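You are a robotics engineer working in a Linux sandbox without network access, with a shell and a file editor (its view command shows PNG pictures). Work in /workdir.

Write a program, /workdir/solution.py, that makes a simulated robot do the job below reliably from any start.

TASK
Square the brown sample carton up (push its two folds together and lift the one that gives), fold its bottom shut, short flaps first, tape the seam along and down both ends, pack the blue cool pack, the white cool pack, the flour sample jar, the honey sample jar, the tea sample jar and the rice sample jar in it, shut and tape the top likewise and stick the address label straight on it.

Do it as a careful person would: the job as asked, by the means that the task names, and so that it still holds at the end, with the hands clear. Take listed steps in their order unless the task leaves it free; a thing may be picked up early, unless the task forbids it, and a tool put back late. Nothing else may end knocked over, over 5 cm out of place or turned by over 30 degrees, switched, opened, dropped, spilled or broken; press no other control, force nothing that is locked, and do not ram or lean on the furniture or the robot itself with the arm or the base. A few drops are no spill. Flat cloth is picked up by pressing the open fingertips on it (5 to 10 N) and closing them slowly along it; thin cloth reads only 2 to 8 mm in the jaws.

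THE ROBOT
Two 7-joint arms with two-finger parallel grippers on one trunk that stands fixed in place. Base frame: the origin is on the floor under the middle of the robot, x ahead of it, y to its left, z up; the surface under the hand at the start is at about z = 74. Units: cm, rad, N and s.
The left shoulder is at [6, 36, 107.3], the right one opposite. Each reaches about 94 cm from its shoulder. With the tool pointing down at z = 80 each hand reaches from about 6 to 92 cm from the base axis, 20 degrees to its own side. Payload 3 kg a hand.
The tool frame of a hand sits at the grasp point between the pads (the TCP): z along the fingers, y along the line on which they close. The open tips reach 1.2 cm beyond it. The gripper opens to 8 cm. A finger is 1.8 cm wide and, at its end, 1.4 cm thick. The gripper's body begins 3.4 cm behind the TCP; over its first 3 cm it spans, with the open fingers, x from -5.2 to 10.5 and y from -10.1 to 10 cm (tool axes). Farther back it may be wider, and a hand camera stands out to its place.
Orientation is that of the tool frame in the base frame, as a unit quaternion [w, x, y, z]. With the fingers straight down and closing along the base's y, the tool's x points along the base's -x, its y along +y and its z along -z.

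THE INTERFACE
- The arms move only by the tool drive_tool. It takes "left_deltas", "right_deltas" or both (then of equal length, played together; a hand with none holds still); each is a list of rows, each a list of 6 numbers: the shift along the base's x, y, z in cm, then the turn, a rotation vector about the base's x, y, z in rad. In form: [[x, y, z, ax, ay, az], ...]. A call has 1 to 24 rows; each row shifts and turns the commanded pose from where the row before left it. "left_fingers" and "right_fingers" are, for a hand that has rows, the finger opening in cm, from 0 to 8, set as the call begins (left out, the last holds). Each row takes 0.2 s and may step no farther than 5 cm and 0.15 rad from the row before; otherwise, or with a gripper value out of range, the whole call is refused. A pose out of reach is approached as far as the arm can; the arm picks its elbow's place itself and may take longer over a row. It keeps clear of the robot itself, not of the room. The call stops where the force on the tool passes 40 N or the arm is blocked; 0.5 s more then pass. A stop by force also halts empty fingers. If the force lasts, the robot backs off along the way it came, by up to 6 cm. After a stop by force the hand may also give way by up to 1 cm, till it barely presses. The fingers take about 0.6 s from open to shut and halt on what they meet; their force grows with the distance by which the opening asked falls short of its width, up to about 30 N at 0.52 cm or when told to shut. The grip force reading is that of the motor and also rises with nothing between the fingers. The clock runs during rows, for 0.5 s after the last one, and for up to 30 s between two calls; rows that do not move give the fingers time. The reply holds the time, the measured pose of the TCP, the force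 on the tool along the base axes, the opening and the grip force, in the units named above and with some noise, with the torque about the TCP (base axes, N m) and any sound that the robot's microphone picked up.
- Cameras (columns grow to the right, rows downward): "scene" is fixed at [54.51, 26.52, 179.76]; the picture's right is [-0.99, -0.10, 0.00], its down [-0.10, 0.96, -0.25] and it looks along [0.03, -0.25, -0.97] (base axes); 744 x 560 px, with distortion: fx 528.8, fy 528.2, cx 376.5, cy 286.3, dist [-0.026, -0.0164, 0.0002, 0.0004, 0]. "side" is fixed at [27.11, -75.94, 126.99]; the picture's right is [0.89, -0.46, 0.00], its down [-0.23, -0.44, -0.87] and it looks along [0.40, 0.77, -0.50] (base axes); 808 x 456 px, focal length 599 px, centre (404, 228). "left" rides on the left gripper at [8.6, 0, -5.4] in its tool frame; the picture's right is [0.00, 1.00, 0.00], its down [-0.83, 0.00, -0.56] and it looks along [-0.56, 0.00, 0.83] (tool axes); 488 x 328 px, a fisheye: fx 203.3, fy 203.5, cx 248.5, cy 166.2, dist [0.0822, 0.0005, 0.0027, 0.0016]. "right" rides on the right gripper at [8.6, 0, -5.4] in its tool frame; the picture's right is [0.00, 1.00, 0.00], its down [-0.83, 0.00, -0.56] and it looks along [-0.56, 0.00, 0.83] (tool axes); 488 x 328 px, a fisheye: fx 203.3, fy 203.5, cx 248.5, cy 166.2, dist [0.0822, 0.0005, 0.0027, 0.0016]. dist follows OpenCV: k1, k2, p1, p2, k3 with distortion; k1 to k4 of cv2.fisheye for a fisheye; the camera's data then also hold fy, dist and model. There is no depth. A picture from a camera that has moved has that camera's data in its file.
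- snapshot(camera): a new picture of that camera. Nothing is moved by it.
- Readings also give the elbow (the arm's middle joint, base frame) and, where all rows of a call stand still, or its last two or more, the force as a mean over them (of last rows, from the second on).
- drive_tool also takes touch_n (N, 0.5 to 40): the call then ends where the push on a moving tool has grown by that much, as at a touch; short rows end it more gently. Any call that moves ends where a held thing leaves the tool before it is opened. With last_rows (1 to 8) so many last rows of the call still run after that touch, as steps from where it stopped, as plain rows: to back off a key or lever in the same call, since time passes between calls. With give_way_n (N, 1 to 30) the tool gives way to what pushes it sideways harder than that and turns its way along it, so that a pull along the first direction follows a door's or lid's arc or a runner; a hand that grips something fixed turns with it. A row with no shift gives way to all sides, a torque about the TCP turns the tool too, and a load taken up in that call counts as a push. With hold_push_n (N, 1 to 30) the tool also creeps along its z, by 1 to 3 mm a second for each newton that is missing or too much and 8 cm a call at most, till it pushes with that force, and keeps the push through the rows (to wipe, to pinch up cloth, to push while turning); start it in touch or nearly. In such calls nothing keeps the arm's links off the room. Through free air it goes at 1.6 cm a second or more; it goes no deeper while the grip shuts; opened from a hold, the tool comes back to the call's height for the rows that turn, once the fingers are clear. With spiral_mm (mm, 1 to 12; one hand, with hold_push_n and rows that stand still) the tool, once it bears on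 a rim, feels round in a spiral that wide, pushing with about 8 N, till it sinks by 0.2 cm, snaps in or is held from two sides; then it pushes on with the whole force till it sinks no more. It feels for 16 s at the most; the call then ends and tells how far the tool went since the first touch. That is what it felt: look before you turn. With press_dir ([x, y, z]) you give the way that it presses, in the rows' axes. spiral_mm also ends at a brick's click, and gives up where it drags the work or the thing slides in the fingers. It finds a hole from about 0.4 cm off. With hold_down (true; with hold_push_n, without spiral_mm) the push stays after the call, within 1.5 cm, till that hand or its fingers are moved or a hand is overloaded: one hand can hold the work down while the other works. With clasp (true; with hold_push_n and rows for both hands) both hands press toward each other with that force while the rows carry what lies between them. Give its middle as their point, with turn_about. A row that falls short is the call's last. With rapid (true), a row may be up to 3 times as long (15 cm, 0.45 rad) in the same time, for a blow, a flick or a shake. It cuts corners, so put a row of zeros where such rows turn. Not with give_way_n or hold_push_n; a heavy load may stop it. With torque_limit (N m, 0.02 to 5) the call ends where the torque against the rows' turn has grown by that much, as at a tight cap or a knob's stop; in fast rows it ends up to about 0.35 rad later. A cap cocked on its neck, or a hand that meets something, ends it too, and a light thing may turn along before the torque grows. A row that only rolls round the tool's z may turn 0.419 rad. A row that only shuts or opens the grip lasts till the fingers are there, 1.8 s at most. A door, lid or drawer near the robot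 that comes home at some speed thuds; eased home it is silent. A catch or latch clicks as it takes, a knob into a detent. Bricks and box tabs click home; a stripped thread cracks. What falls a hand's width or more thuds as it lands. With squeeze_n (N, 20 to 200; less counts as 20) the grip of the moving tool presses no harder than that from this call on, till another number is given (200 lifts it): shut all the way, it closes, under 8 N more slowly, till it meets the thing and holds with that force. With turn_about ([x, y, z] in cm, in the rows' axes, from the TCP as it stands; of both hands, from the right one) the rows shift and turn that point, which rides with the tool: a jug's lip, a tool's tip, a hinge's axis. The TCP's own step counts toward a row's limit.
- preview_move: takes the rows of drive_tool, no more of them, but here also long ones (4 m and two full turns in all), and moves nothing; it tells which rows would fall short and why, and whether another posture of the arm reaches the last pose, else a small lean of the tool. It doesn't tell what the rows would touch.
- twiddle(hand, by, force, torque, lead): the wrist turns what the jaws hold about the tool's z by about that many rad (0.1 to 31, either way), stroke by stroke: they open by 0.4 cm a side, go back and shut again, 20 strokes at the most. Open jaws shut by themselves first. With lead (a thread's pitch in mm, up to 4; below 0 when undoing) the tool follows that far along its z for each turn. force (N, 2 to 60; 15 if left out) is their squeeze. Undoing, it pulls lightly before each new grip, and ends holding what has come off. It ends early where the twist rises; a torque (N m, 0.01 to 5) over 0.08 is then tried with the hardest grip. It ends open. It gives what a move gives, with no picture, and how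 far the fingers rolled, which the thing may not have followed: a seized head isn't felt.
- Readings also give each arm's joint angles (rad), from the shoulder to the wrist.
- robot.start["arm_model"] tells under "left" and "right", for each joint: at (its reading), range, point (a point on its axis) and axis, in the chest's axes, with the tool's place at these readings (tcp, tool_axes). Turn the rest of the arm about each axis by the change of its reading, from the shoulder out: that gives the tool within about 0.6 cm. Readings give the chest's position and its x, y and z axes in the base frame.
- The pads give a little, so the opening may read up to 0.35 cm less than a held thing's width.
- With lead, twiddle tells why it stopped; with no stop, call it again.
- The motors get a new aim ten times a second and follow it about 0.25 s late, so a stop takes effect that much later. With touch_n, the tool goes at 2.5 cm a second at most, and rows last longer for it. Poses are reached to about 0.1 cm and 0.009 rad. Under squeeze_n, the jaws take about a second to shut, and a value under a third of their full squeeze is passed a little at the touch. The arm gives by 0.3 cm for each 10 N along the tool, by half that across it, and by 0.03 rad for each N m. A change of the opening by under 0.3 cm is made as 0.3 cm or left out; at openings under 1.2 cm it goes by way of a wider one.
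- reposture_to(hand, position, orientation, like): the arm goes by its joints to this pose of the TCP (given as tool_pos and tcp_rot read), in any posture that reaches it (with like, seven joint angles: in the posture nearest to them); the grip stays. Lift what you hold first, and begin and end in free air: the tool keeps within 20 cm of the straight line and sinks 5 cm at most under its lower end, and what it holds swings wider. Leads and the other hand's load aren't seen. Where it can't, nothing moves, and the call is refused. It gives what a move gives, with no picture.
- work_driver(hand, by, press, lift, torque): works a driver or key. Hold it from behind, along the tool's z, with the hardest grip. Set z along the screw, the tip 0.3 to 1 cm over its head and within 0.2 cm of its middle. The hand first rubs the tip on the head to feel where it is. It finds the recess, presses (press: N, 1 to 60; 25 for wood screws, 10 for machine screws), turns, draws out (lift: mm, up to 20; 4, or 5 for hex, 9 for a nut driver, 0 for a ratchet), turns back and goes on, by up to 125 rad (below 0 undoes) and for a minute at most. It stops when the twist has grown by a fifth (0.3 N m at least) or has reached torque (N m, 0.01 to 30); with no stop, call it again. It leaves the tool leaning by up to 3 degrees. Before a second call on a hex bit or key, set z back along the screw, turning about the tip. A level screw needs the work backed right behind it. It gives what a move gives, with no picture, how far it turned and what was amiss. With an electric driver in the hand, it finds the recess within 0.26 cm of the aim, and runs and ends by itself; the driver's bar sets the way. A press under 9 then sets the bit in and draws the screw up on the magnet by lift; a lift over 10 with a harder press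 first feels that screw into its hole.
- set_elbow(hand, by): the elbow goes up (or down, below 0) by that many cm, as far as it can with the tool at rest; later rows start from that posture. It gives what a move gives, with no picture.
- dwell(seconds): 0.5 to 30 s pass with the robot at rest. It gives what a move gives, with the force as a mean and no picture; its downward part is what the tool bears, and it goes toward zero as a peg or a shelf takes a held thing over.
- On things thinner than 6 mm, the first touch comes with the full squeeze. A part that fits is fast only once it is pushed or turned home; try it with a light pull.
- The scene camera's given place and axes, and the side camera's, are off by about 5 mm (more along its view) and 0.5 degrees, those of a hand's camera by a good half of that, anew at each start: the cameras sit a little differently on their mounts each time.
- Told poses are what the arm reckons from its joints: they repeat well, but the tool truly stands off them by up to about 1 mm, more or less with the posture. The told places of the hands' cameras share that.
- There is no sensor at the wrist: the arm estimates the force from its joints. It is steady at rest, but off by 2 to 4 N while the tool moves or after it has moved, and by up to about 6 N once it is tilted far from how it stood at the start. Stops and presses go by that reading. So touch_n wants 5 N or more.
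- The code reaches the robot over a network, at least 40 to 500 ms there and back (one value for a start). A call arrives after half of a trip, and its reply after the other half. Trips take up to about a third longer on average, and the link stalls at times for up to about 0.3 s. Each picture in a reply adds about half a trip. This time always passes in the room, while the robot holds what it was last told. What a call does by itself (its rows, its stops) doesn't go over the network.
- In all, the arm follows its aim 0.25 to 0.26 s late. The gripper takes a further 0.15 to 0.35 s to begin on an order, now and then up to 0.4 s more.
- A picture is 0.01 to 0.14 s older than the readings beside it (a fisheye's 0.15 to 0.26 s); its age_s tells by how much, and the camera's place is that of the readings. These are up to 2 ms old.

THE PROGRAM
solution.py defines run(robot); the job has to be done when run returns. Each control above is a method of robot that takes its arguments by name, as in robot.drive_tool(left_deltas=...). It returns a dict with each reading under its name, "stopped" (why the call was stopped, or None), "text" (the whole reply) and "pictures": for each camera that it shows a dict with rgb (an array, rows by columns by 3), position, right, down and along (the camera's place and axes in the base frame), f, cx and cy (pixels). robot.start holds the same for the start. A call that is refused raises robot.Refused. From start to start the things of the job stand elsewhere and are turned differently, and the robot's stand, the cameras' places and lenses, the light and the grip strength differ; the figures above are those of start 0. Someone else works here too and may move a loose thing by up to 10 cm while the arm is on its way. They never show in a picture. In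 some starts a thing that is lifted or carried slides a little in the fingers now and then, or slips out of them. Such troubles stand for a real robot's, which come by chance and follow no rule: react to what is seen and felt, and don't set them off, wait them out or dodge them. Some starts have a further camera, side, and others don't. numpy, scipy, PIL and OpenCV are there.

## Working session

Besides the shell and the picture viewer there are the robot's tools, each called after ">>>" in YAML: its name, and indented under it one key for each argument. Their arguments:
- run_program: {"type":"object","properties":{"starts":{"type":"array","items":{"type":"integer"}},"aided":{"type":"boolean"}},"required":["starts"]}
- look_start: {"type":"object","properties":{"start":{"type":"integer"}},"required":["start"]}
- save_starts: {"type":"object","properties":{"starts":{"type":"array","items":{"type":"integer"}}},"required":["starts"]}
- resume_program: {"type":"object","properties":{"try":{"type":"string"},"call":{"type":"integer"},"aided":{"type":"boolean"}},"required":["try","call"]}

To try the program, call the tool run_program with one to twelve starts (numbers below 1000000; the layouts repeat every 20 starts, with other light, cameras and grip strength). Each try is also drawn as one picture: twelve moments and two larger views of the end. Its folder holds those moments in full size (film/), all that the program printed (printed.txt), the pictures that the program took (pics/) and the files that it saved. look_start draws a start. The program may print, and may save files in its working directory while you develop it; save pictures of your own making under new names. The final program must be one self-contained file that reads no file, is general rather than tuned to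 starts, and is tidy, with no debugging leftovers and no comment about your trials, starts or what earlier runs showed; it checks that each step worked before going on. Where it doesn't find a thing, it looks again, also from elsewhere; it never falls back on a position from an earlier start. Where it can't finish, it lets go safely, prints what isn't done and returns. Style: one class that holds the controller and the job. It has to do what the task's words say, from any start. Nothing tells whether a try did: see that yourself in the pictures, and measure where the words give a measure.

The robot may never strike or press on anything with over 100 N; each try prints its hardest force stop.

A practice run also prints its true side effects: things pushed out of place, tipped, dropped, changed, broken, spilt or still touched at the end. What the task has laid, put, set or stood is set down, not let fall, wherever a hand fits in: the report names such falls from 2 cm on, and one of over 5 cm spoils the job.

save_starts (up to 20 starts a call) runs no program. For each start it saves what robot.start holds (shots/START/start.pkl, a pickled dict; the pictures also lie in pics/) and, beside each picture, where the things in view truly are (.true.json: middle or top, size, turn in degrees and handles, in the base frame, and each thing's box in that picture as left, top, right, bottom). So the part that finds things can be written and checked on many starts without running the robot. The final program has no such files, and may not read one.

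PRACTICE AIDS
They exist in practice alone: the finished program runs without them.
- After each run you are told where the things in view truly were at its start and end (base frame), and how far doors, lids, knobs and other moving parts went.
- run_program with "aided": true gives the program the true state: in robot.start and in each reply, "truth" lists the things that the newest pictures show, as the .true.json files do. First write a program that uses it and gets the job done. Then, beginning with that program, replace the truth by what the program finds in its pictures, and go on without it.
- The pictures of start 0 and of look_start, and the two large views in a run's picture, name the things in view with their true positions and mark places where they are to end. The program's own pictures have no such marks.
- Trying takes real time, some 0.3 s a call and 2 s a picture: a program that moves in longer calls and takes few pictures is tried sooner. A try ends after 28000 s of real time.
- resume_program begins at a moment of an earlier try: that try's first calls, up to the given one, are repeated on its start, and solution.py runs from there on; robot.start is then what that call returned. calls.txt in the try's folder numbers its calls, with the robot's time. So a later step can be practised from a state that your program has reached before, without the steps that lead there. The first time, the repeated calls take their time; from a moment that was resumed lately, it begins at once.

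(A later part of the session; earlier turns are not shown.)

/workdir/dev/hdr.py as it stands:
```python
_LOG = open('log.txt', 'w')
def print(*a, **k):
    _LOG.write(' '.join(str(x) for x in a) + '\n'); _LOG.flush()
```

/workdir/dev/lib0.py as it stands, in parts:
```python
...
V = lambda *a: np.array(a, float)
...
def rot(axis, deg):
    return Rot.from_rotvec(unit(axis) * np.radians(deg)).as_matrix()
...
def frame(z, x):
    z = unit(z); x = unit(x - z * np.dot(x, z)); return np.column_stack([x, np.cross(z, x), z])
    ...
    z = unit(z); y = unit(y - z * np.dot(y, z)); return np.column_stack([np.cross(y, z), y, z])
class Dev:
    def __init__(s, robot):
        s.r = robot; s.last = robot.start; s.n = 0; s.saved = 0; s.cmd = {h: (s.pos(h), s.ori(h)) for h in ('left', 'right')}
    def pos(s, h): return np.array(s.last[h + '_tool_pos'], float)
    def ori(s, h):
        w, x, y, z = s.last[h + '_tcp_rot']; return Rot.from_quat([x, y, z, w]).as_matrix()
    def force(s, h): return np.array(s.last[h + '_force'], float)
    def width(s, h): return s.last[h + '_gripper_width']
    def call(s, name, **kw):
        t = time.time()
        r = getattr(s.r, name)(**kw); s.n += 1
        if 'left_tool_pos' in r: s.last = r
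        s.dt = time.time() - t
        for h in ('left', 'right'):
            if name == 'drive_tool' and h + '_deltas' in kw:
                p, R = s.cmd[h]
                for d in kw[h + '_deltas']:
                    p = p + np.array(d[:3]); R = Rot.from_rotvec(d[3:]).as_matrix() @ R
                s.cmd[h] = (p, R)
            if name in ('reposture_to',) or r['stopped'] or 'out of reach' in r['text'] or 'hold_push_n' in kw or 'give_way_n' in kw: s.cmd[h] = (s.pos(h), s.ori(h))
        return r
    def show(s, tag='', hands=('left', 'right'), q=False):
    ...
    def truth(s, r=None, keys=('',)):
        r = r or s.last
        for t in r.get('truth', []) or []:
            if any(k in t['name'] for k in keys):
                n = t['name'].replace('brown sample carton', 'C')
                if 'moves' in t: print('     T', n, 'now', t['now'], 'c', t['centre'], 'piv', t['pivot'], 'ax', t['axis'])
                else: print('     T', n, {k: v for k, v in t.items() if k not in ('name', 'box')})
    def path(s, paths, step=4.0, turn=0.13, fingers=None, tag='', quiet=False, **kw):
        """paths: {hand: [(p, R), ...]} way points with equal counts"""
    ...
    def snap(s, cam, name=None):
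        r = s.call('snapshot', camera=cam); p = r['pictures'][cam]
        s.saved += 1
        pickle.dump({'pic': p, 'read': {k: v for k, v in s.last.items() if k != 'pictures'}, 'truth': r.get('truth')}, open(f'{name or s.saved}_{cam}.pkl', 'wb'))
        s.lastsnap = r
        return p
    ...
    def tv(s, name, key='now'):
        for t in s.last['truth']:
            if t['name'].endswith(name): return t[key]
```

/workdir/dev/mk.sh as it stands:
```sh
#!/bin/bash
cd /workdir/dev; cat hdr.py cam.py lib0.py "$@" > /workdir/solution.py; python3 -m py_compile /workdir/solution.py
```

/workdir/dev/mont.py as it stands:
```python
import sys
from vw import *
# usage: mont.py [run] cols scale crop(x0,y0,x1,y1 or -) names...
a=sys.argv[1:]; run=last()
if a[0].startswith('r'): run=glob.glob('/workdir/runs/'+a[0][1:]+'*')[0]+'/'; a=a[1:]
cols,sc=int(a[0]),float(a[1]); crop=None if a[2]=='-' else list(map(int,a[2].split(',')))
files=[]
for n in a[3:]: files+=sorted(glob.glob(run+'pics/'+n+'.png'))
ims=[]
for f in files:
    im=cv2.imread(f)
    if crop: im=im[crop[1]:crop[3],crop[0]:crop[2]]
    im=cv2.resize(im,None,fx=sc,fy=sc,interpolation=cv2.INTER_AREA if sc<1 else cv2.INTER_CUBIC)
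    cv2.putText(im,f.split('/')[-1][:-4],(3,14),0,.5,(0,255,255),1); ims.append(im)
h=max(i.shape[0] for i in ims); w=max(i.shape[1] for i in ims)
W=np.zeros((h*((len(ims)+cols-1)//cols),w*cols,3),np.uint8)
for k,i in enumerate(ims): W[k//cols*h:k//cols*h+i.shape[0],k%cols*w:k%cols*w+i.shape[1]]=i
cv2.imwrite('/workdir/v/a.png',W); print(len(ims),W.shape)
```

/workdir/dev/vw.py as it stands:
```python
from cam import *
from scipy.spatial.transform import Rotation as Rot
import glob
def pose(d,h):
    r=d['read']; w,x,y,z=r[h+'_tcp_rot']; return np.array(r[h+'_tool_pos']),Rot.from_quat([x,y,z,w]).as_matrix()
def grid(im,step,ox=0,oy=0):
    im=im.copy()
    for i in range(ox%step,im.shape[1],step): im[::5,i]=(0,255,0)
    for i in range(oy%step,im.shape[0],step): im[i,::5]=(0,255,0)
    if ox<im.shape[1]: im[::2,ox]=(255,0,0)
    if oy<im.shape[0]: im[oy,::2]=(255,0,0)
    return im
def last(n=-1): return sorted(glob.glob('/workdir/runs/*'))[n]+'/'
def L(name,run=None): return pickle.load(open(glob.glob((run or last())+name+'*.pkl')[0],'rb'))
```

```bash
cd /workdir/dev; ./lg 170 | tail -n +11; python3 mont.py 4 .8 150,60,650,456 '*side'
```

```text
[20] 23s arc12 L[57.95,-7.26,76.26] F[-1,1,2] w3.99 R[57.97,-32.11,94.03] F[1,-4,-1] w7.99 C[58.0,-20.7,75.5]y-90t0 kw=101 lw=79 rw=79
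[21] 24s level L[58.01,-7.27,75.99] F[-1,2,5] w3.99 R[58.04,-31.46,93.09] F[1,-4,0] w7.99 C[58.0,-20.8,74.3]y-90t0 kw=99 lw=81 rw=81
[26] 28s pressed L[57.97,-7.25,75.87] F[-1,0,4] w3.99 R[58.07,-31.56,92.78] F[-3,-5,12] w7.99 C[58.0,-20.8,74.2]y-90t0 kw=99 lw=81 rw=81
[27] 29s  L[57.96,-6.29,75.92] F[0,-1,3] w3.99 C[58.0,-20.8,74.2]y-90t0 kw=99 lw=81 rw=81
[27] 29s  L[57.96,-6.29,75.92] F[0,-1,3] w3.99 R[58.08,-31.56,92.77] F[-2,-5,12] w7.99 C[58.0,-20.8,74.2]y-90t0 kw=99 lw=81 rw=81
[28] 31s  L[57.96,9.77,100.88] F[-1,0,2] w3.99 C[58.0,-20.8,74.2]y-90t0 kw=99 rw=81
[29] 32s 86 fr12 R[58.09,-30.28,92.93] F[-2,-3,13] w7.99 C[58.0,-20.8,74.2]y-90t0 kw=95 rw=85
[30] 33s 90 fr13 R[58.1,-29.05,93.0] F[-1,-2,13] w7.99 C[58.0,-20.8,74.2]y-90t0 kw=90 rw=90
[31] 34s 94 fr13 R[58.1,-27.81,92.98] F[-1,-2,13] w7.99 C[58.0,-20.8,74.2]y-90t0 kw=86 rw=94
[32] 35s 98 fr13 R[58.13,-26.57,92.87] F[-2,-1,16] w7.95 C[58.1,-20.8,74.2]y-90t0 kw=82 lw=98 rw=98
[33] 36s 102 fr16 R[58.12,-25.37,92.69] F[0,1,15] w7.95 C[58.1,-20.8,74.2]y-90t0 kw=78 lw=102 rw=102
[34] 37s 106 fr14 R[58.13,-24.14,92.41] F[0,1,12] w7.95 C[58.1,-20.8,74.2]y-90t0 kw=74 lw=106 rw=106
[35] 38s 110 fr12 R[58.11,-23.0,92.04] F[0,3,13] w7.92 C[58.1,-20.8,74.2]y-90t0 kw=70 lw=110 rw=110
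[36] 39s 114 fr14 R[58.12,-21.8,91.58] F[0,4,12] w7.92 C[58.1,-20.8,74.2]y-90t0 kw=65 lw=115 rw=115
[37] 40s 118 fr12 R[58.05,-20.82,90.84] F[1,1,4] w7.95 C[58.0,-21.3,74.2]y-90t0 kw=59 lw=121 rw=121
[38] 41s 121 fr4 R[58.04,-19.93,90.01] F[2,0,2] w7.99 C[58.0,-21.6,74.2]y-90t0 kw=54 lw=126 rw=126
[39] 42s 127 fr1 R[57.99,-19.04,89.23] F[1,0,2] w7.99 C[58.0,-21.6,74.2]y-90t0 kw=50 lw=130 rw=130
[40] 43s 132 fr1 R[57.99,-18.2,88.33] F[2,-2,0] w7.99 C[58.1,-21.6,74.2]y-90t0 kw=46 lw=134 rw=134
[41] 44s 137 fr-1 R[58.2,-17.61,88.13] F[1,-5,13] w7.99 C[58.2,-21.1,74.2]y-90t0 kw=45 lw=135 rw=135
[42] 45s 138 fr6 R[58.35,-17.02,88.01] F[-1,-9,28] w7.99 C[58.4,-20.5,74.2]y-89t0 kw=45 lw=135 rw=135
[43] 46s 138 fr14 R[58.51,-16.57,87.85] F[1,-2,0] w7.99 C[58.6,-19.8,74.2]y-89t0 kw=45 lw=135 rw=135
     | stopped in row 2 (right hand): the force on the tool passed its limit at 46 N (the readings are from after the stop); the commanded pose is now the me
[44] 46s 138 fr-1 R[58.77,-16.09,87.7] F[1,-1,1] w7.99 C[58.8,-19.2,74.2]y-88t0 kw=45 rw=135
     | stopped in row 2 (right hand): the force on the tool passed its limit at 44 N (the readings are from after the stop); the commanded pose is now the me
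[45] 47s 139 fr-0 R[59.01,-15.64,87.62] F[1,-1,1] w7.99 C[58.9,-18.6,74.2]y-88t0 kw=45 rw=135
     | stopped in row 3 (right hand): the force on the tool passed its limit at 45 N (the readings are from after the stop); the commanded pose is now the me
[46] 48s 140 fr-0 R[59.31,-15.16,87.59] F[1,-2,4] w7.99 C[59.0,-18.1,74.2]y-88t0 kw=45 rw=135
     | stopped in row 3 (right hand): the force on the tool passed its limit at 59 N (the readings are from after the stop); the commanded pose is now the me
[47] 49s 140 fr1 R[59.43,-14.75,87.59] F[-1,-1,6] w7.99 C[59.1,-17.6,74.2]y-88t0 kw=45 rw=135
     | stopped in row 2 (right hand): the force on the tool passed its limit at 44 N (the readings are from after the stop); the commanded pose is now the me
[48] 50s 140 fr3 R[59.62,-14.45,87.61] F[-1,-1,5] w7.99 C[59.2,-17.3,74.2]y-88t0 kw=45 rw=135
     | stopped in row 2 (right hand): the force on the tool passed its limit at 41 N (the readings are from after the stop); the commanded pose is now the me
[49] 51s 140 fr3 R[59.92,-14.03,87.58] F[0,-3,5] w7.99 C[59.4,-16.9,74.2]y-88t0 kw=45 rw=135
     | stopped in row 2 (right hand): the force on the tool passed its limit at 53 N (the readings are from after the stop); the commanded pose is now the me
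[50] 52s 140 fr1 R[60.09,-13.64,87.56] F[0,0,5] w7.99 C[59.4,-16.5,74.2]y-88t0 kw=45 rw=135
     | stopped in row 2 (right hand): the force on the tool passed its limit at 43 N (the readings are from after the stop); the commanded pose is now the me
[51] 53s 140 fr3 R[60.26,-13.34,87.55] F[-1,-1,5] w7.99 C[59.5,-16.1,74.2]y-89t0 kw=45 rw=135
     | stopped in row 2 (right hand): the force on the tool passed its limit at 42 N (the readings are from after the stop); the commanded pose is now the me
[52] 54s 140 fr3 R[60.49,-12.96,87.54] F[-1,-1,6] w7.99 C[59.7,-15.7,74.2]y-89t0 kw=45 rw=135
     | stopped in row 2 (right hand): the force on the tool passed its limit at 43 N (the readings are from after the stop); the commanded pose is now the me
[53] 55s 141 fr3 R[60.75,-12.42,87.54] F[-1,-2,7] w7.99 C[59.9,-15.1,74.2]y-89t0 kw=45 rw=135
     | stopped in row 2 (right hand): the force on the tool passed its limit at 60 N (the readings are from after the stop); the commanded pose is now the me
[54] 56s 141 fr3 R[61.0,-11.95,87.52] F[-1,-3,7] w7.99 C[60.0,-14.6,74.2]y-89t0 kw=45 rw=135
     | stopped in row 2 (right hand): the force on the tool passed its limit at 57 N (the readings are from after the stop); the commanded pose is now the me
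[55] 57s 141 fr3 R[61.28,-11.52,87.48] F[1,-3,7] w7.99 C[60.2,-14.1,74.2]y-89t0 kw=45 rw=135
     | stopped in row 2 (right hand): the force on the tool passed its limit at 54 N (the readings are from after the stop); the commanded pose is now the me
[56] 58s 141 fr3 R[61.54,-11.07,87.48] F[-1,-2,7] w7.99 C[60.4,-13.7,74.2]y-90t0 kw=45 rw=135
     | stopped in row 2 (right hand): the force on the tool passed its limit at 52 N (the readings are from after the stop); the commanded pose is now the me
[57] 58s 141 fr3 R[61.76,-10.69,87.46] F[0,-3,7] w7.99 C[60.6,-13.2,74.2]y-90t0 kw=45 rw=135
     | stopped in row 2 (right hand): the force on the tool passed its limit at 53 N (the readings are from after the stop); the commanded pose is now the me
[58] 59s 141 fr2 R[61.97,-10.4,87.46] F[-1,-1,8] w7.99 C[60.8,-12.9,74.2]y-90t0 kw=45 rw=135
     | stopped in row 2 (right hand): the force on the tool passed its limit at 46 N (the readings are from after the stop); the commanded pose is now the me
[59] 60s 141 fr4 R[62.15,-10.08,87.45] F[-1,-1,7] w7.99 C[60.9,-12.5,74.2]y-90t0 kw=45 rw=135
     | stopped in row 2 (right hand): the force on the tool passed its limit at 42 N (the readings are from after the stop); the commanded pose is now the me
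[60] 61s 142 fr4 R[62.3,-9.76,87.44] F[-1,-1,7] w7.99 C[61.1,-12.2,74.2]y-90t0 kw=45 rw=135
     | stopped in row 2 (right hand): the force on the tool passed its limit at 42 N (the readings are from after the stop); the commanded pose is now the me
[61] 62s 142 fr4 R[62.54,-9.48,87.42] F[-2,-1,8] w7.99 C[61.3,-11.8,74.2]y-90t0 kw=45 rw=135
     | stopped in row 2 (right hand): the force on the tool passed its limit at 43 N (the readings are from after the stop); the commanded pose is now the me
[62] 63s 142 fr5 R[62.75,-9.16,87.41] F[-2,-1,8] w7.99 C[61.5,-11.5,74.2]y-90t0 kw=45 rw=135
     | stopped in row 2 (right hand): the force on the tool passed its limit at 43 N (the readings are from after the stop); the commanded pose is now the me
[63] 64s 142 fr5 R[63.04,-8.67,87.38] F[-2,-2,8] w7.99 C[61.6,-10.9,74.2]y-90t0 kw=45 rw=135
     | stopped in row 2 (right hand): the force on the tool passed its limit at 58 N (the readings are from after the stop); the commanded pose is now the me
[64] 65s 142 fr4 R[63.33,-8.17,87.36] F[-2,-2,8] w7.99 C[61.8,-10.4,74.2]y-90t0 kw=45 rw=135
     | stopped in row 2 (right hand): the force on the tool passed its limit at 57 N (the readings are from after the stop); the commanded pose is now the me
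[65] 66s 142 fr4 R[63.58,-7.76,87.36] F[-2,-2,10] w7.99 C[62.0,-9.9,74.2]y-90t0 kw=45 rw=135
     | stopped in row 2 (right hand): the force on the tool passed its limit at 59 N (the readings are from after the stop); the commanded pose is now the me
[66] 67s 142 fr5 R[63.83,-7.28,87.35] F[-2,-2,8] w7.99 C[62.3,-9.4,74.2]y-90t0 kw=45 rw=135
     | stopped in row 2 (right hand): the force on the tool passed its limit at 53 N (the readings are from after the stop); the commanded pose is now the me
[67] 68s 143 fr4 R[64.03,-6.9,87.34] F[-6,-4,9] w7.99 C[62.4,-9.0,74.2]y-90t0 kw=45 rw=135
     | stopped in row 2 (right hand): the force on the tool passed its limit at 50 N (the readings are from after the stop); the commanded pose is now the me
[68] 68s 143 fr3 R[64.08,-6.88,87.35] F[-4,-2,9] w7.99 C[62.5,-9.0,74.2]y-90t0 kw=45 rw=135
     | stopped in row 2 (right hand): the force on the tool passed its limit at 44 N (the readings are from after the stop); the commanded pose is now the me
[69] 69s 143 fr4 R[64.12,-6.85,87.36] F[-4,-3,9] w7.99 C[62.5,-9.0,74.2]y-90t0 kw=45 rw=135
     | stopped in row 2 (right hand): the force on the tool passed its limit at 40 N (the readings are from after the stop); the commanded pose is now the me
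[70] 70s 142 fr4 R[64.19,-6.81,87.34] F[-4,-3,9] w7.99 C[62.5,-9.0,74.2]y-90t0 kw=45 rw=135
     | stopped in row 2 (right hand): the force on the tool passed its limit at 40 N (the readings are from after the stop); the commanded pose is now the me
[71] 71s 143 fr4 R[64.28,-6.81,87.35] F[-3,-4,9] w7.99 C[62.6,-9.0,74.2]y-90t0 kw=45 rw=135
     | stopped in row 2 (right hand): the force on the tool passed its limit at 40 N (the readings are from after the stop); the commanded pose is now the me
[72] 72s 143 fr3 R[64.35,-6.8,87.38] F[-4,-3,9] w7.99 C[62.6,-9.0,74.2]y-89t0 kw=45 rw=135
     | stopped in row 2 (right hand): the force on the tool passed its limit at 42 N (the readings are from after the stop); the commanded pose is now the me
[73] 73s 142 fr4 R[64.49,-6.82,87.39] F[-3,-2,9] w7.99 C[62.8,-9.0,74.2]y-89t0 kw=45 rw=135
     | stopped in row 2 (right hand): the force on the tool passed its limit at 42 N (the readings are from after the stop); the commanded pose is now the me
[74] 74s 142 fr4 R[64.62,-6.79,87.38] F[-3,-1,9] w7.99 C[62.9,-9.0,74.2]y-89t0 kw=45 rw=135
     | stopped in row 2 (right hand): the force on the tool passed its limit at 42 N (the readings are from after the stop); the commanded pose is now the me
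[75] 75s 142 fr5 R[64.76,-6.8,87.41] F[-2,-2,10] w7.99 C[63.0,-9.0,74.2]y-88t0 kw=45 rw=135
     | stopped in row 2 (right hand): the force on the tool passed its limit at 48 N (the readings are from after the stop); the commanded pose is now the me
[76] 76s 142 fr5 R[64.8,-6.75,87.41] F[-4,-2,8] w7.99 C[63.0,-9.0,74.2]y-88t0 kw=45 rw=135
     | stopped in row 2 (right hand): the force on the tool passed its limit at 43 N (the readings are from after the stop); the commanded pose is now the me
[77] 76s 142 fr4 R[64.91,-6.74,87.44] F[-3,-3,8] w7.99 C[63.1,-9.0,74.2]y-88t0 kw=45 rw=135
     | stopped in row 2 (right hand): the force on the tool passed its limit at 40 N (the readings are from after the stop); the commanded pose is now the me
[78] 77s 142 fr3 R[65.03,-6.76,87.45] F[-3,-2,8] w7.99 C[63.2,-9.0,74.2]y-88t0 kw=45 rw=135
     | stopped in row 2 (right hand): the force on the tool passed its limit at 44 N (the readings are from after the stop); the commanded pose is now the me
[79] 78s 142 fr4 R[65.17,-6.73,87.46] F[-2,-3,8] w7.99 C[63.3,-9.1,74.2]y-87t0 kw=45 rw=135
     | stopped in row 2 (right hand): the force on the tool passed its limit at 40 N (the readings are from after the stop); the commanded pose is now the me
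[80] 79s 142 fr3 R[65.35,-6.75,87.48] F[-2,-3,8] w7.99 C[63.4,-9.1,74.2]y-87t0 kw=45 rw=135
     | stopped in row 2 (right hand): the force on the tool passed its limit at 43 N (the readings are from after the stop); the commanded pose is now the me
[81] 80s 142 fr3 R[65.48,-6.76,87.52] F[-2,-3,9] w7.99 C[63.6,-9.1,74.2]y-87t0 kw=45 rw=135
     | stopped in row 2 (right hand): the force on the tool passed its limit at 47 N (the readings are from after the stop); the commanded pose is now the me
[82] 81s 141 fr4 R[65.56,-6.72,87.49] F[-4,-3,8] w7.99 C[63.6,-9.1,74.2]y-86t0 kw=45 rw=135
     | stopped in row 2 (right hand): the force on the tool passed its limit at 40 N (the readings are from after the stop); the commanded pose is now the me
[83] 82s 141 fr3 R[65.68,-6.73,87.52] F[-3,-4,8] w7.99 C[63.7,-9.2,74.2]y-86t0 kw=45 rw=135
     | stopped in row 2 (right hand): the force on the tool passed its limit at 40 N (the readings are from after the stop); the commanded pose is now the me
[84] 83s 141 fr3 R[65.8,-6.71,87.52] F[-3,-4,9] w7.99 C[63.8,-9.2,74.2]y-86t0 kw=45 rw=135
     | stopped in row 2 (right hand): the force on the tool passed its limit at 40 N (the readings are from after the stop); the commanded pose is now the me
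[85] 84s 141 fr3 R[65.93,-6.73,87.55] F[-3,-4,10] w7.99 C[63.9,-9.2,74.2]y-86t0 kw=45 rw=135
     | stopped in row 2 (right hand): the force on the tool passed its limit at 46 N (the readings are from after the stop); the commanded pose is now the me
[86] 84s 141 fr4 R[65.99,-6.68,87.55] F[-4,-4,9] w7.99 C[64.0,-9.2,74.2]y-86t0 kw=45 rw=135
     | stopped in row 2 (right hand): the force on the tool passed its limit at 40 N (the readings are from after the stop); the commanded pose is now the me
[87] 85s 141 fr4 R[66.13,-6.65,87.55] F[-3,-4,9] w7.99 C[64.1,-9.2,74.2]y-85t0 kw=45 rw=135
     | stopped in row 2 (right hand): the force on the tool passed its limit at 41 N (the readings are from after the stop); the commanded pose is now the me
[88] 86s 141 fr4 R[66.35,-6.68,87.58] F[-3,-4,9] w7.99 C[64.3,-9.3,74.2]y-85t0 kw=45 rw=135
     | stopped in row 2 (right hand): the force on the tool passed its limit at 42 N (the readings are from after the stop); the commanded pose is now the me
[89] 87s 141 fr3 R[66.5,-6.66,87.6] F[-2,-3,9] w7.99 C[64.4,-9.3,74.2]y-84t0 kw=45 rw=135
     | stopped in row 2 (right hand): the force on the tool passed its limit at 43 N (the readings are from after the stop); the commanded pose is now the me
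[90] 88s 141 fr4 R[66.67,-6.68,87.65] F[-2,-2,10] w7.99 C[64.6,-9.3,74.2]y-84t0 kw=45 rw=135
     | stopped in row 2 (right hand): the force on the tool passed its limit at 46 N (the readings are from after the stop); the commanded pose is now the me
[91] 89s 140 fr5 R[66.76,-6.6,87.62] F[-3,-2,9] w7.99 C[64.6,-9.3,74.2]y-84t0 kw=45 rw=135
     | stopped in row 2 (right hand): the force on the tool passed its limit at 40 N (the readings are from after the stop); the commanded pose is now the me
[92] 90s 140 fr4 R[66.88,-6.59,87.63] F[-4,-3,9] w7.99 C[64.7,-9.3,74.2]y-84t0 kw=45 rw=135
     | stopped in row 2 (right hand): the force on the tool passed its limit at 41 N (the readings are from after the stop); the commanded pose is now the me
[93] 90s 140 fr4 R[67.06,-6.61,87.69] F[-3,-4,9] w7.99 C[64.9,-9.4,74.2]y-83t0 kw=45 rw=135
     | stopped in row 2 (right hand): the force on the tool passed its limit at 43 N (the readings are from after the stop); the commanded pose is now the me
[94] 91s 140 fr4 R[67.26,-6.6,87.7] F[-3,-4,9] w7.99 C[65.1,-9.4,74.2]y-83t0 kw=45 rw=135
     | stopped in row 2 (right hand): the force on the tool passed its limit at 47 N (the readings are from after the stop); the commanded pose is now the me
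< truncated lines 125-5089 >
...16] w7.99 C[77.9,-9.5,74.7]y-25t6 kw=45 rw=135
     | right hand out of reach,approached as far as the arm can: row 1 (row 1: the arm is stretched; short by 4.0 cm and 0.0 rad)
     | the right forearm leant on something,up to 7 N
[24378] 18573s 143 fr11 R[82.9,8.12,86.23] F[-1,0,16] w7.99 C[77.9,-9.5,74.7]y-25t6 kw=45 rw=135
     | right hand out of reach,approached as far as the arm can: row 1 (row 1: the arm is stretched; short by 4.0 cm and 0.0 rad)
     | the right forearm leant on something,up to 7 N
[24403] 18592s 143 fr11 R[82.9,8.12,86.23] F[-1,0,16] w7.99 C[77.9,-9.5,74.7]y-25t6 kw=45 rw=135
     | right hand out of reach,approached as far as the arm can: row 1 (row 1: the arm is stretched; short by 4.0 cm and 0.0 rad)
     | the right forearm leant on something,up to 7 N
[24428] 18610s 143 fr11 R[82.9,8.12,86.23] F[-1,0,16] w7.99 C[77.9,-9.5,74.7]y-25t6 kw=45 rw=135
     | right hand out of reach,approached as far as the arm can: row 1 (row 1: the arm is stretched; short by 4.0 cm and 0.0 rad)
     | the right forearm leant on something,up to 7 N
[24453] 18629s 143 fr11 R[82.9,8.12,86.23] F[-1,0,16] w7.99 C[77.9,-9.5,74.7]y-25t6 kw=45 rw=135
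     | right hand out of reach,approached as far as the arm can: row 1 (row 1: the arm is stretched; short by 4.0 cm and 0.0 rad)
     | the right forearm leant on something,up to 7 N
[24478] 18648s 143 fr11 R[82.9,8.12,86.23] F[-1,0,16] w7.99 C[77.9,-9.5,74.7]y-25t6 kw=45 rw=135
     | right hand out of reach,approached as far as the arm can: row 1 (row 1: the arm is stretched; short by 4.0 cm and 0.0 rad)
     | the right forearm leant on something,up to 7 N
[24503] 18667s 143 fr11 R[82.9,8.12,86.23] F[-1,0,16] w7.99 C[77.9,-9.5,74.7]y-25t6 kw=45 rw=135
     | right hand out of reach,approached as far as the arm can: row 1 (row 1: the arm is stretched; short by 4.0 cm and 0.0 rad)
     | the right forearm leant on something,up to 7 N
[24528] 18686s 143 fr11 R[82.9,8.12,86.23] F[-1,0,16] w7.99 C[77.9,-9.5,74.7]y-25t6 kw=45 rw=135
     | right hand out of reach,approached as far as the arm can: row 1 (row 1: the arm is stretched; short by 4.0 cm and 0.0 rad)
     | the right forearm leant on something,up to 7 N
[24553] 18705s 143 fr11 R[82.9,8.12,86.23] F[-1,0,16] w7.99 C[77.9,-9.5,74.7]y-25t6 kw=45 rw=135
     | right hand out of reach,approached as far as the arm can: row 1 (row 1: the arm is stretched; short by 4.0 cm and 0.0 rad)
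     | the right forearm leant on something,up to 7 N
[24578] 18724s 143 fr11 R[82.9,8.12,86.23] F[-1,0,16] w7.99 C[77.9,-9.5,74.7]y-25t6 kw=45 rw=135
     | right hand out of reach,approached as far as the arm can: row 1 (row 1: the arm is stretched; short by 4.0 cm and 0.0 rad)
     | the right forearm leant on something,up to 7 N
[24603] 18743s 143 fr11 R[82.9,8.12,86.23] F[-1,0,16] w7.99 C[77.9,-9.5,74.7]y-25t6 kw=45 rw=135
     | right hand out of reach,approached as far as the arm can: row 1 (row 1: the arm is stretched; short by 4.0 cm and 0.0 rad)
     | the right forearm leant on something,up to 7 N
[24628] 18762s 143 fr11 R[82.9,8.12,86.23] F[-1,0,16] w7.99 C[77.9,-9.5,74.7]y-25t6 kw=45 rw=135
     | right hand out of reach,approached as far as the arm can: row 1 (row 1: the arm is stretched; short by 4.0 cm and 0.0 rad)
     | the right forearm leant on something,up to 7 N
[24653] 18781s 143 fr11 R[82.9,8.12,86.23] F[-1,0,16] w7.99 C[77.9,-9.6,74.7]y-25t6 kw=45 rw=135
     | right hand out of reach,approached as far as the arm can: row 1 (row 1: the arm is stretched; short by 4.0 cm and 0.0 rad)
     | the right forearm leant on something,up to 7 N
[24678] 18800s 143 fr11 R[82.9,8.12,86.23] F[-1,0,16] w7.99 C[77.9,-9.6,74.7]y-25t6 kw=45 rw=135
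     | right hand out of reach,approached as far as the arm can: row 1 (row 1: the arm is stretched; short by 4.0 cm and 0.0 rad)
     | the right forearm leant on something,up to 7 N
[24703] 18819s 143 fr11 R[82.9,8.12,86.23] F[-1,0,16] w7.99 C[77.9,-9.6,74.7]y-25t6 kw=45 rw=135
     | right hand out of reach,approached as far as the arm can: row 1 (row 1: the arm is stretched; short by 4.0 cm and 0.0 rad)
     | the right forearm leant on something,up to 7 N
[24728] 18838s 143 fr11 R[82.9,8.12,86.23] F[-1,0,16] w7.99 C[77.9,-9.6,74.7]y-25t6 kw=45 rw=135
     | right hand out of reach,approached as far as the arm can: row 1 (row 1: the arm is stretched; short by 4.0 cm and 0.0 rad)
     | the right forearm leant on something,up to 7 N
[24753] 18857s 143 fr11 R[82.9,8.12,86.23] F[-1,0,16] w7.99 C[77.9,-9.6,74.7]y-25t6 kw=45 rw=135
     | right hand out of reach,approached as far as the arm can: row 1 (row 1: the arm is stretched; short by 4.0 cm and 0.0 rad)
     | the right forearm leant on something,up to 7 N
[24778] 18876s 143 fr11 R[82.9,8.12,86.23] F[-1,0,16] w7.99 C[77.9,-9.6,74.7]y-25t6 kw=45 rw=135
     | right hand out of reach,approached as far as the arm can: row 1 (row 1: the arm is stretched; short by 4.0 cm and 0.0 rad)
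     | the right forearm leant on something,up to 7 N
[24803] 18895s 143 fr11 R[82.9,8.12,86.23] F[-1,0,16] w7.99 C[77.9,-9.6,74.7]y-25t6 kw=45 rw=135
     | right hand out of reach,approached as far as the arm can: row 1 (row 1: the arm is stretched; short by 4.0 cm and 0.0 rad)
     | the right forearm leant on something,up to 7 N
[24828] 18914s 143 fr11 R[82.9,8.12,86.23] F[-1,0,16] w7.99 C[77.9,-9.6,74.7]y-25t6 kw=45 rw=135
     | right hand out of reach,approached as far as the arm can: row 1 (row 1: the arm is stretched; short by 4.0 cm and 0.0 rad)
     | the right forearm leant on something,up to 7 N
[24853] 18933s 143 fr11 R[82.9,8.12,86.23] F[-1,0,16] w7.99 C[77.9,-9.6,74.7]y-25t6 kw=45 rw=135
     | right hand out of reach,approached as far as the arm can: row 1 (row 1: the arm is stretched; short by 4.0 cm and 0.0 rad)
     | the right forearm leant on something,up to 7 N
[24878] 18952s 143 fr11 R[82.9,8.12,86.23] F[-1,0,16] w7.99 C[77.9,-9.6,74.7]y-25t6 kw=45 rw=135
     | right hand out of reach,approached as far as the arm can: row 1 (row 1: the arm is stretched; short by 4.0 cm and 0.0 rad)
     | the right forearm leant on something,up to 7 N
[24903] 18971s 143 fr11 R[82.9,8.12,86.23] F[-1,0,16] w7.99 C[77.9,-9.6,74.7]y-25t6 kw=45 rw=135
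     | right hand out of reach,approached as far as the arm can: row 1 (row 1: the arm is stretched; short by 4.0 cm and 0.0 rad)
     | the right forearm leant on something,up to 7 N
[24928] 18990s 143 fr11 R[82.9,8.12,86.23] F[-1,0,16] w7.99 C[77.9,-9.6,74.7]y-25t6 kw=45 rw=135
     | right hand out of reach,approached as far as the arm can: row 1 (row 1: the arm is stretched; short by 4.0 cm and 0.0 rad)
     | the right forearm leant on something,up to 7 N
[24953] 19009s 143 fr11 R[82.9,8.12,86.23] F[-1,0,16] w7.99 C[77.9,-9.6,74.7]y-25t6 kw=45 rw=135
     | right hand out of reach,approached as far as the arm can: row 1 (row 1: the arm is stretched; short by 4.0 cm and 0.0 rad)
     | the right forearm leant on something,up to 7 N
[24978] 19028s 143 fr11 R[82.9,8.12,86.23] F[-1,0,16] w7.99 C[77.9,-9.6,74.7]y-25t6 kw=45 rw=135
     | right hand out of reach,approached as far as the arm can: row 1 (row 1: the arm is stretched; short by 4.0 cm and 0.0 rad)
     | the right forearm leant on something,up to 7 N
[25003] 19047s 143 fr11 R[82.9,8.12,86.23] F[-1,0,16] w7.99 C[77.9,-9.6,74.7]y-25t6 kw=45 rw=135
     | right hand out of reach,approached as far as the arm can: row 1 (row 1: the arm is stretched; short by 4.0 cm and 0.0 rad)
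     | the right forearm leant on something,up to 7 N
[25028] 19066s 143 fr11 R[82.9,8.12,86.23] F[-1,0,16] w7.99 C[77.9,-9.6,74.7]y-25t6 kw=45 rw=135
     | right hand out of reach,approached as far as the arm can: row 1 (row 1: the arm is stretched; short by 4.0 cm and 0.0 rad)
     | the right forearm leant on something,up to 7 N
[25053] 19085s 143 fr11 R[82.9,8.12,86.23] F[-1,0,16] w7.99 C[77.9,-9.6,74.7]y-25t6 kw=45 rw=135
     | right hand out of reach,approached as far as the arm can: row 1 (row 1: the arm is stretched; short by 4.0 cm and 0.0 rad)
     | the right forearm leant on something,up to 7 N
[25078] 19104s 143 fr11 R[82.9,8.12,86.23] F[-1,0,16] w7.99 C[77.9,-9.6,74.7]y-25t6 kw=45 rw=135
     | right hand out of reach,approached as far as the arm can: row 1 (row 1: the arm is stretched; short by 4.0 cm and 0.0 rad)
     | the right forearm leant on something,up to 7 N
[25103] 19123s 143 fr11 R[82.9,8.12,86.23] F[-1,0,16] w7.99 C[77.9,-9.6,74.7]y-25t6 kw=45 rw=135
     | right hand out of reach,approached as far as the arm can: row 1 (row 1: the arm is stretched; short by 4.0 cm and 0.0 rad)
     | the right forearm leant on something,up to 7 N
[25128] 19142s 143 fr11 R[82.9,8.12,86.23] F[-1,0,16] w7.99 C[77.9,-9.6,74.7]y-25t6 kw=45 rw=135
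     | right hand out of reach,approached as far as the arm can: row 1 (row 1: the arm is stretched; short by 4.0 cm and 0.0 rad)
     | the right forearm leant on something,up to 7 N
[25153] 19161s 143 fr11 R[82.9,8.12,86.23] F[-1,0,16] w7.99 C[77.9,-9.6,74.7]y-25t6 kw=45 rw=135
     | right hand out of reach,approached as far as the arm can: row 1 (row 1: the arm is stretched; short by 4.0 cm and 0.0 rad)
     | the right forearm leant on something,up to 7 N
[25178] 19180s 143 fr11 R[82.9,8.12,86.23] F[-1,0,16] w7.99 C[77.9,-9.6,74.7]y-25t6 kw=45 rw=135
     | right hand out of reach,approached as far as the arm can: row 1 (row 1: the arm is stretched; short by 4.0 cm and 0.0 rad)
     | the right forearm leant on something,up to 7 N
[25203] 19199s 143 fr11 R[82.91,8.13,86.26] F[-1,0,16] w7.99 C[77.9,-9.6,74.7]y-25t6 kw=45 rw=135
     | right hand out of reach,approached as far as the arm can: row 1 (row 1: the arm is stretched; short by 4.0 cm and 0.0 rad)
     | the right forearm leant on something,up to 7 N
[25228] 19218s 143 fr11 R[82.91,8.13,86.26] F[-1,0,16] w7.99 C[77.9,-9.6,74.7]y-25t6 kw=45 rw=135
     | right hand out of reach,approached as far as the arm can: row 1 (row 1: the arm is stretched; short by 4.0 cm and 0.0 rad)
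     | the right forearm leant on something,up to 7 N
[25253] 19237s 143 fr11 R[82.91,8.13,86.26] F[-1,0,16] w7.99 C[77.9,-9.6,74.7]y-25t6 kw=45 rw=135
     | right hand out of reach,approached as far as the arm can: row 1 (row 1: the arm is stretched; short by 4.0 cm and 0.0 rad)
     | the right forearm leant on something,up to 7 N
[25278] 19256s 143 fr11 R[82.91,8.13,86.26] F[-1,0,16] w7.99 C[77.9,-9.6,74.7]y-25t6 kw=45 rw=135
     | right hand out of reach,approached as far as the arm can: row 1 (row 1: the arm is stretched; short by 4.0 cm and 0.0 rad)
     | the right forearm leant on something,up to 7 N
[25303] 19275s 143 fr11 R[82.91,8.13,86.26] F[-1,1,16] w7.99 C[77.9,-9.6,74.7]y-25t6 kw=45 rw=135
     | right hand out of reach,approached as far as the arm can: row 1 (row 1: the arm is stretched; short by 4.0 cm and 0.0 rad)
     | the right forearm leant on something,up to 7 N
[25328] 19294s 143 fr11 R[82.91,8.13,86.26] F[-1,1,16] w7.99 C[77.9,-9.6,74.7]y-25t6 kw=45 rw=135
     | right hand out of reach,approached as far as the arm can: row 1 (row 1: the arm is stretched; short by 4.0 cm and 0.0 rad)
     | the right forearm leant on something,up to 7 N
[25353] 19313s 143 fr11 R[82.91,8.13,86.26] F[-1,0,16] w7.99 C[77.9,-9.6,74.7]y-25t6 kw=45 rw=135
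     | right hand out of reach,approached as far as the arm can: row 1 (row 1: the arm is stretched; short by 4.0 cm and 0.0 rad)
     | the right forearm leant on something,up to 7 N
[25378] 19332s 143 fr11 R[82.91,8.13,86.26] F[-1,0,16] w7.99 C[77.9,-9.6,74.7]y-25t6 kw=45 rw=135
     | right hand out of reach,approached as far as the arm can: row 1 (row 1: the arm is stretched; short by 4.0 cm and 0.0 rad)
     | the right forearm leant on something,up to 7 N
[25403] 19351s 143 fr11 R[82.91,8.13,86.26] F[-1,0,16] w7.99 C[77.9,-9.6,74.7]y-25t6 kw=45 rw=135
     | right hand out of reach,approached as far as the arm can: row 1 (row 1: the arm is stretched; short by 4.0 cm and 0.0 rad)
     | the right forearm leant on something,up to 7 N
[25428] 19370s 143 fr11 R[82.91,8.13,86.26] F[-1,0,16] w7.99 C[77.9,-9.6,74.7]y-25t6 kw=45 rw=135
     | right hand out of reach,approached as far as the arm can: row 1 (row 1: the arm is stretched; short by 4.0 cm and 0.0 rad)
     | the right forearm leant on something,up to 7 N
[25453] 19389s 143 fr11 R[82.91,8.13,86.26] F[-1,0,16] w7.99 C[77.9,-9.6,74.7]y-25t6 kw=45 rw=135
     | right hand out of reach,approached as far as the arm can: row 1 (row 1: the arm is stretched; short by 4.0 cm and 0.0 rad)
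     | the right forearm leant on something,up to 7 N
[25478] 19408s 143 fr11 R[82.91,8.13,86.26] F[-1,0,16] w7.99 C[77.9,-9.6,74.7]y-25t6 kw=45 rw=135
     | right hand out of reach,approached as far as the arm can: row 1 (row 1: the arm is stretched; short by 4.0 cm and 0.0 rad)
     | the right forearm leant on something,up to 7 N
[25503] 19427s 143 fr11 R[82.91,8.13,86.26] F[-1,0,16] w7.99 C[77.9,-9.6,74.7]y-25t6 kw=45 rw=135
     | right hand out of reach,approached as far as the arm can: row 1 (row 1: the arm is stretched; short by 4.0 cm and 0.0 rad)
     | the right forearm leant on something,up to 6 N
[25528] 19446s 143 fr11 R[82.91,8.13,86.26] F[-1,0,16] w7.99 C[77.9,-9.6,74.7]y-25t6 kw=45 rw=135
     | right hand out of reach,approached as far as the arm can: row 1 (row 1: the arm is stretched; short by 4.0 cm and 0.0 rad)
     | the right forearm leant on something,up to 7 N
[25553] 19465s 143 fr11 R[82.91,8.13,86.26] F[-1,1,16] w7.99 C[77.9,-9.6,74.7]y-25t6 kw=45 rw=135
     | right hand out of reach,approached as far as the arm can: row 1 (row 1: the arm is stretched; short by 4.0 cm and 0.0 rad)
     | the right forearm leant on something,up to 7 N
[25578] 19484s 143 fr11 R[82.91,8.13,86.26] F[-1,1,16] w7.99 C[77.9,-9.6,74.7]y-25t6 kw=45 rw=135
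     | right hand out of reach,approached as far as the arm can: row 1 (row 1: the arm is stretched; short by 4.0 cm and 0.0 rad)
     | the right forearm leant on something,up to 7 N
[25603] 19503s 143 fr11 R[82.91,8.13,86.26] F[-1,0,16] w7.99 C[77.9,-9.6,74.7]y-25t6 kw=45 rw=135
     | right hand out of reach,approached as far as the arm can: row 1 (row 1: the arm is stretched; short by 4.0 cm and 0.0 rad)
     | the right forearm leant on something,up to 7 N
[25628] 19522s 143 fr11 R[82.91,8.13,86.26] F[-1,0,16] w7.99 C[77.9,-9.6,74.7]y-25t6 kw=45 rw=135
     | right hand out of reach,approached as far as the arm can: row 1 (row 1: the arm is stretched; short by 4.0 cm and 0.0 rad)
     | the right forearm leant on something,up to 7 N
[25653] 19541s 143 fr11 R[82.91,8.13,86.26] F[-1,1,16] w7.99 C[77.9,-9.6,74.7]y-25t6 kw=45 rw=135
     | right hand out of reach,approached as far as the arm can: row 1 (row 1: the arm is stretched; short by 4.0 cm and 0.0 rad)
     | the right forearm leant on something,up to 7 N
2 (317, 1600, 3)
```

```bash
cd /workdir/dev
sed -i 's|cat $d/log.txt \| cut -c1-${1:-200}|tail -${3:-70} $d/log.txt \| cut -c1-${1:-200}|' lg
python3 - <<'E'
t=open('lib0.py').read()
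t=t.replace("        t = time.time()\n","        t = time.time()\n        if s.n > s.budget or s.stops > 6: raise SystemExit('budget')\n")
t=t.replace("        s.dt = time.time() - t\n","        s.dt = time.time() - t\n        s.stops += 'passed its limit' in str(r.get('stopped')) or 'blocked' in str(r.get('stopped'))\n")
t=t.replace("class Dev:\n","class Dev:\n    budget = 400; stops = 0\n")
open('lib0.py','w').write(t)
E
cat lg; head -40 ../runs/019_start9/calls.txt | tail -3; du -sh ../runs/019_start9
```

```text
#!/bin/bash
d=$(ls -d /workdir/runs/*/ | tail -${2:-1} | head -1); echo $d; tail -${3:-70} $d/log.txt | cut -c1-${1:-200}; tail -5 $d/printed.txt
38 40.8 s drive_tool
39 41.7 s drive_tool
40 42.7 s drive_tool
7.9M	../runs/019_start9
```

```bash
cd /workdir/dev; cat > p2.py <<'E'
ZT = 74.0
def sind(a): return np.sin(np.radians(a))
def cosd(a): return np.cos(np.radians(a))
def clasp_poses(c, e, half, roll, t=33, M=np.eye(3)):
    out = {}
    for h, sg in (('left', 1), ('right', -1)):
        n = sg * e
        R = M @ rot(e, roll) @ frame(-n * cosd(t) - Z * sind(t), Z)
        out[h] = (c + M @ n * half - R @ V(.9, 0, 1.2), R)
    return out
def both(s, seq, **kw): return s.path({h: [q[h] for q in seq] for h in ('left', 'right')}, **kw)
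def clasp(s, c, e, half, roll, w=5, want=7):
    both(s, [clasp_poses(c + 14 * Z, e, half + 4, roll), clasp_poses(c, e, half + 2.5, roll)], fingers={'left': w, 'right': w}, tag='near')
    f = lambda: (s.force('left') - s.force('right')) @ e / 2
    half += .5; both(s, [clasp_poses(c, e, half, roll)] * 2, step=1, quiet=True); f0 = -1
    for i in range(8):
        half -= .25; both(s, [clasp_poses(c, e, half, roll)] * 2, tag=f'half{half}')
        if f() - f0 > want: break
    return half
def run(robot):
    s = Dev(robot); s.keys = ('lw', 'rw', 'kw')
    s.call('dwell', seconds=20); s.show('held')
    p, R = s.cmd['right']; th = 134
    s.path({'right': [(p + 17 * ((cosd(th) - cosd(n)) * Y + (sind(n) - sind(th)) * Z) + .5 * Z, R) for n in np.linspace(th, 85, 8)] + [(V(58, -36, 100), R)]}, step=2, tag='released')
    s.snap('side'); s.show()
    th = s.tv('right wall'); b = np.array(s.tv('carton', 'centre'))
    c = V(b[0], b[1] - 10 * cosd(th), 84.5)
    half = clasp(s, c, Y, 12.35, -30)
    s.snap('side')
    seq = []
    for a in np.linspace(0, 90, 10):
        low = 14 * sind(a) + 8.85 * cosd(a)
        mid = V(np.interp(a, [0, 90], [c[0], 56]), np.interp(a, [0, 90], [c[1], -14]), ZT + low + 1.5)
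        seq.append(clasp_poses(mid + rot(Y, a) @ V(0, 0, 1.65), Y, half, -30 + a))
    both(s, seq[:5], step=2, tag='half'); both(s, seq[5:], step=2, tag='up'); s.show(q=True); s.snap('side')
    c = mid + V(1.65, 0, -1.5)
    both(s, [clasp_poses(c, Y, half, 60)], step=.5, tag='down')
    both(s, [clasp_poses(c, Y, half + 3, 60)], step=.5, tag='open')
    both(s, [clasp_poses(c + 15 * Z, Y, half + 9, 0)], tag='away')
    s.keys = None; s.snap('side'); s.snap('scene'); s.show(); s.truth(keys=('carton',))
E
./mk.sh p2.py
```

```text
(no output)
```

>>> resume_program:
  try: "019_start9"
  call: 40
  aided: true

```text
start 9: the program ran to its end; ended at 90 s after 19 calls; force stops 0; side effects: none; picture: runs/020_start9/film.png
truly, at the start (base frame, cm): brown sample carton middle [59.0, -8.5, 74.2], turned -90.0 degrees; blue cool pack middle [45.9, 35.7, 75.2], turned -120.0 degrees; brown sample carton inside top [54.5, -8.5, 82.8], turned -90.0 degrees; white cool pack middle [57.3, 36.7, 75.2], turned -44.0 degrees; flour sample jar middle [48.5, 10.0, 76.0], turned -102.0 degrees; honey sample jar middle [44.9, 18.2, 76.0], turned 13.0 degrees; tea sample jar middle [57.0, 10.0, 76.0], turned -75.0 degrees; rice sample jar middle [44.9, 26.5, 76.0], turned 106.0 degrees; address label middle [72.0, 16.5, 81.5], turned -90.0 degrees; brown sample carton left bottom flap middle [50.0, -5.0, 74.9], turned to 0.0 degrees (shut 90.0, open 0.0); brown sample carton front bottom flap middle [49.6, -8.5, 74.2], turned to 0.0 degrees (shut 90.0, open 0.0); brown sample carton left wall middle [59.0, -5.0, 74.9], turned to 2.0 degrees (shut 90.0, open 0.0); brown sample carton back bottom flap middle [49.6, -25.5, 75.2], turned to 0.0 degrees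 (shut 90.0, open 0.0); brown sample carton left top flap middle [68.0, -5.0, 74.9], turned to 0.0 degrees (shut 90.0, open 0.0); brown sample carton back wall middle [59.0, -25.5, 75.2], turned to 178.0 degrees (shut 90.0, open 0.0); brown sample carton front top flap middle [68.4, -8.5, 74.2], turned to 0.0 degrees (shut 90.0, open 0.0)
truly, at the end (base frame, cm): brown sample carton middle [55.7, -23.6, 74.2], turned -87.0 degrees; blue cool pack middle [45.9, 35.7, 75.2], turned -120.0 degrees; brown sample carton inside top [51.3, -23.8, 82.8], turned -87.0 degrees; white cool pack middle [57.3, 36.7, 75.2], turned -44.0 degrees; flour sample jar middle [48.5, 10.0, 76.0], turned -102.0 degrees; honey sample jar middle [44.9, 18.2, 76.0], turned 13.0 degrees; tea sample jar middle [57.1, 12.0, 76.0], turned -76.0 degrees; rice sample jar middle [44.9, 26.5, 76.0], turned 106.0 degrees; address label middle [72.0, 16.5, 81.5], turned -90.0 degrees; brown sample carton back wall middle [55.6, -22.4, 91.5], turned to 86.1 degrees (shut 90.0, open 0.0); brown sample carton back top flap middle [65.0, -21.8, 91.5], turned to 0.0 degrees (shut 90.0, open 0.0); brown sample carton right wall middle [56.4, -35.1, 82.9], turned to 93.9 degrees (shut 90.0, open 0.0); brown sample carton back bottom flap middle [46.3, -22.9, 91.5], turned to 0.0 degrees (shut 90.0, open 0.0); brown sample carton right top flap middle [65.4, -34.6, 82.8], turned to 0.0 degrees (shut 90.0, open 0.0); brown sample carton right bottom flap middle [47.4, -35.7, 82.8], turned to 0.0 degrees (shut 90.0, open 0.0); brown sample carton left wall middle [54.9, -10.8, 82.8], turned to 93.9 degrees (shut 90.0, open 0.0)
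truly, parts that move: brown sample carton left bottom flap turns from 90 (shut) to 0 (open) degrees: 0 at the start, 0 to 0 on the way, -0 at the end; brown sample carton front bottom flap turns from 90 (shut) to 0 (open) degrees: 0 at the start, 0 to 0 on the way, 0 at the end; brown sample carton left wall turns from 90 (shut) to 0 (open) degrees: 2 at the start, 2 to 135 on the way, 93.9 at the end; brown sample carton back bottom flap turns from 90 (shut) to 0 (open) degrees: 0 at the start, 0 to 0 on the way, 0 at the end; brown sample carton left top flap turns from 90 (shut) to 0 (open) degrees: 0 at the start, 0 to 0 on the way, -0 at the end; brown sample carton back wall turns from 90 (shut) to 0 (open) degrees: 178 at the start, 45 to 178 on the way, 86.1 at the end; brown sample carton front top flap turns from 90 (shut) to 0 (open) degrees: 0 at the start, 0 to 0.1 on the way, 0.1 at the end; brown sample carton right wall turns from 90 (shut) to 0 (open) degrees: 2 at the start, 2 to 135 on the way, 93.9 at the end
```

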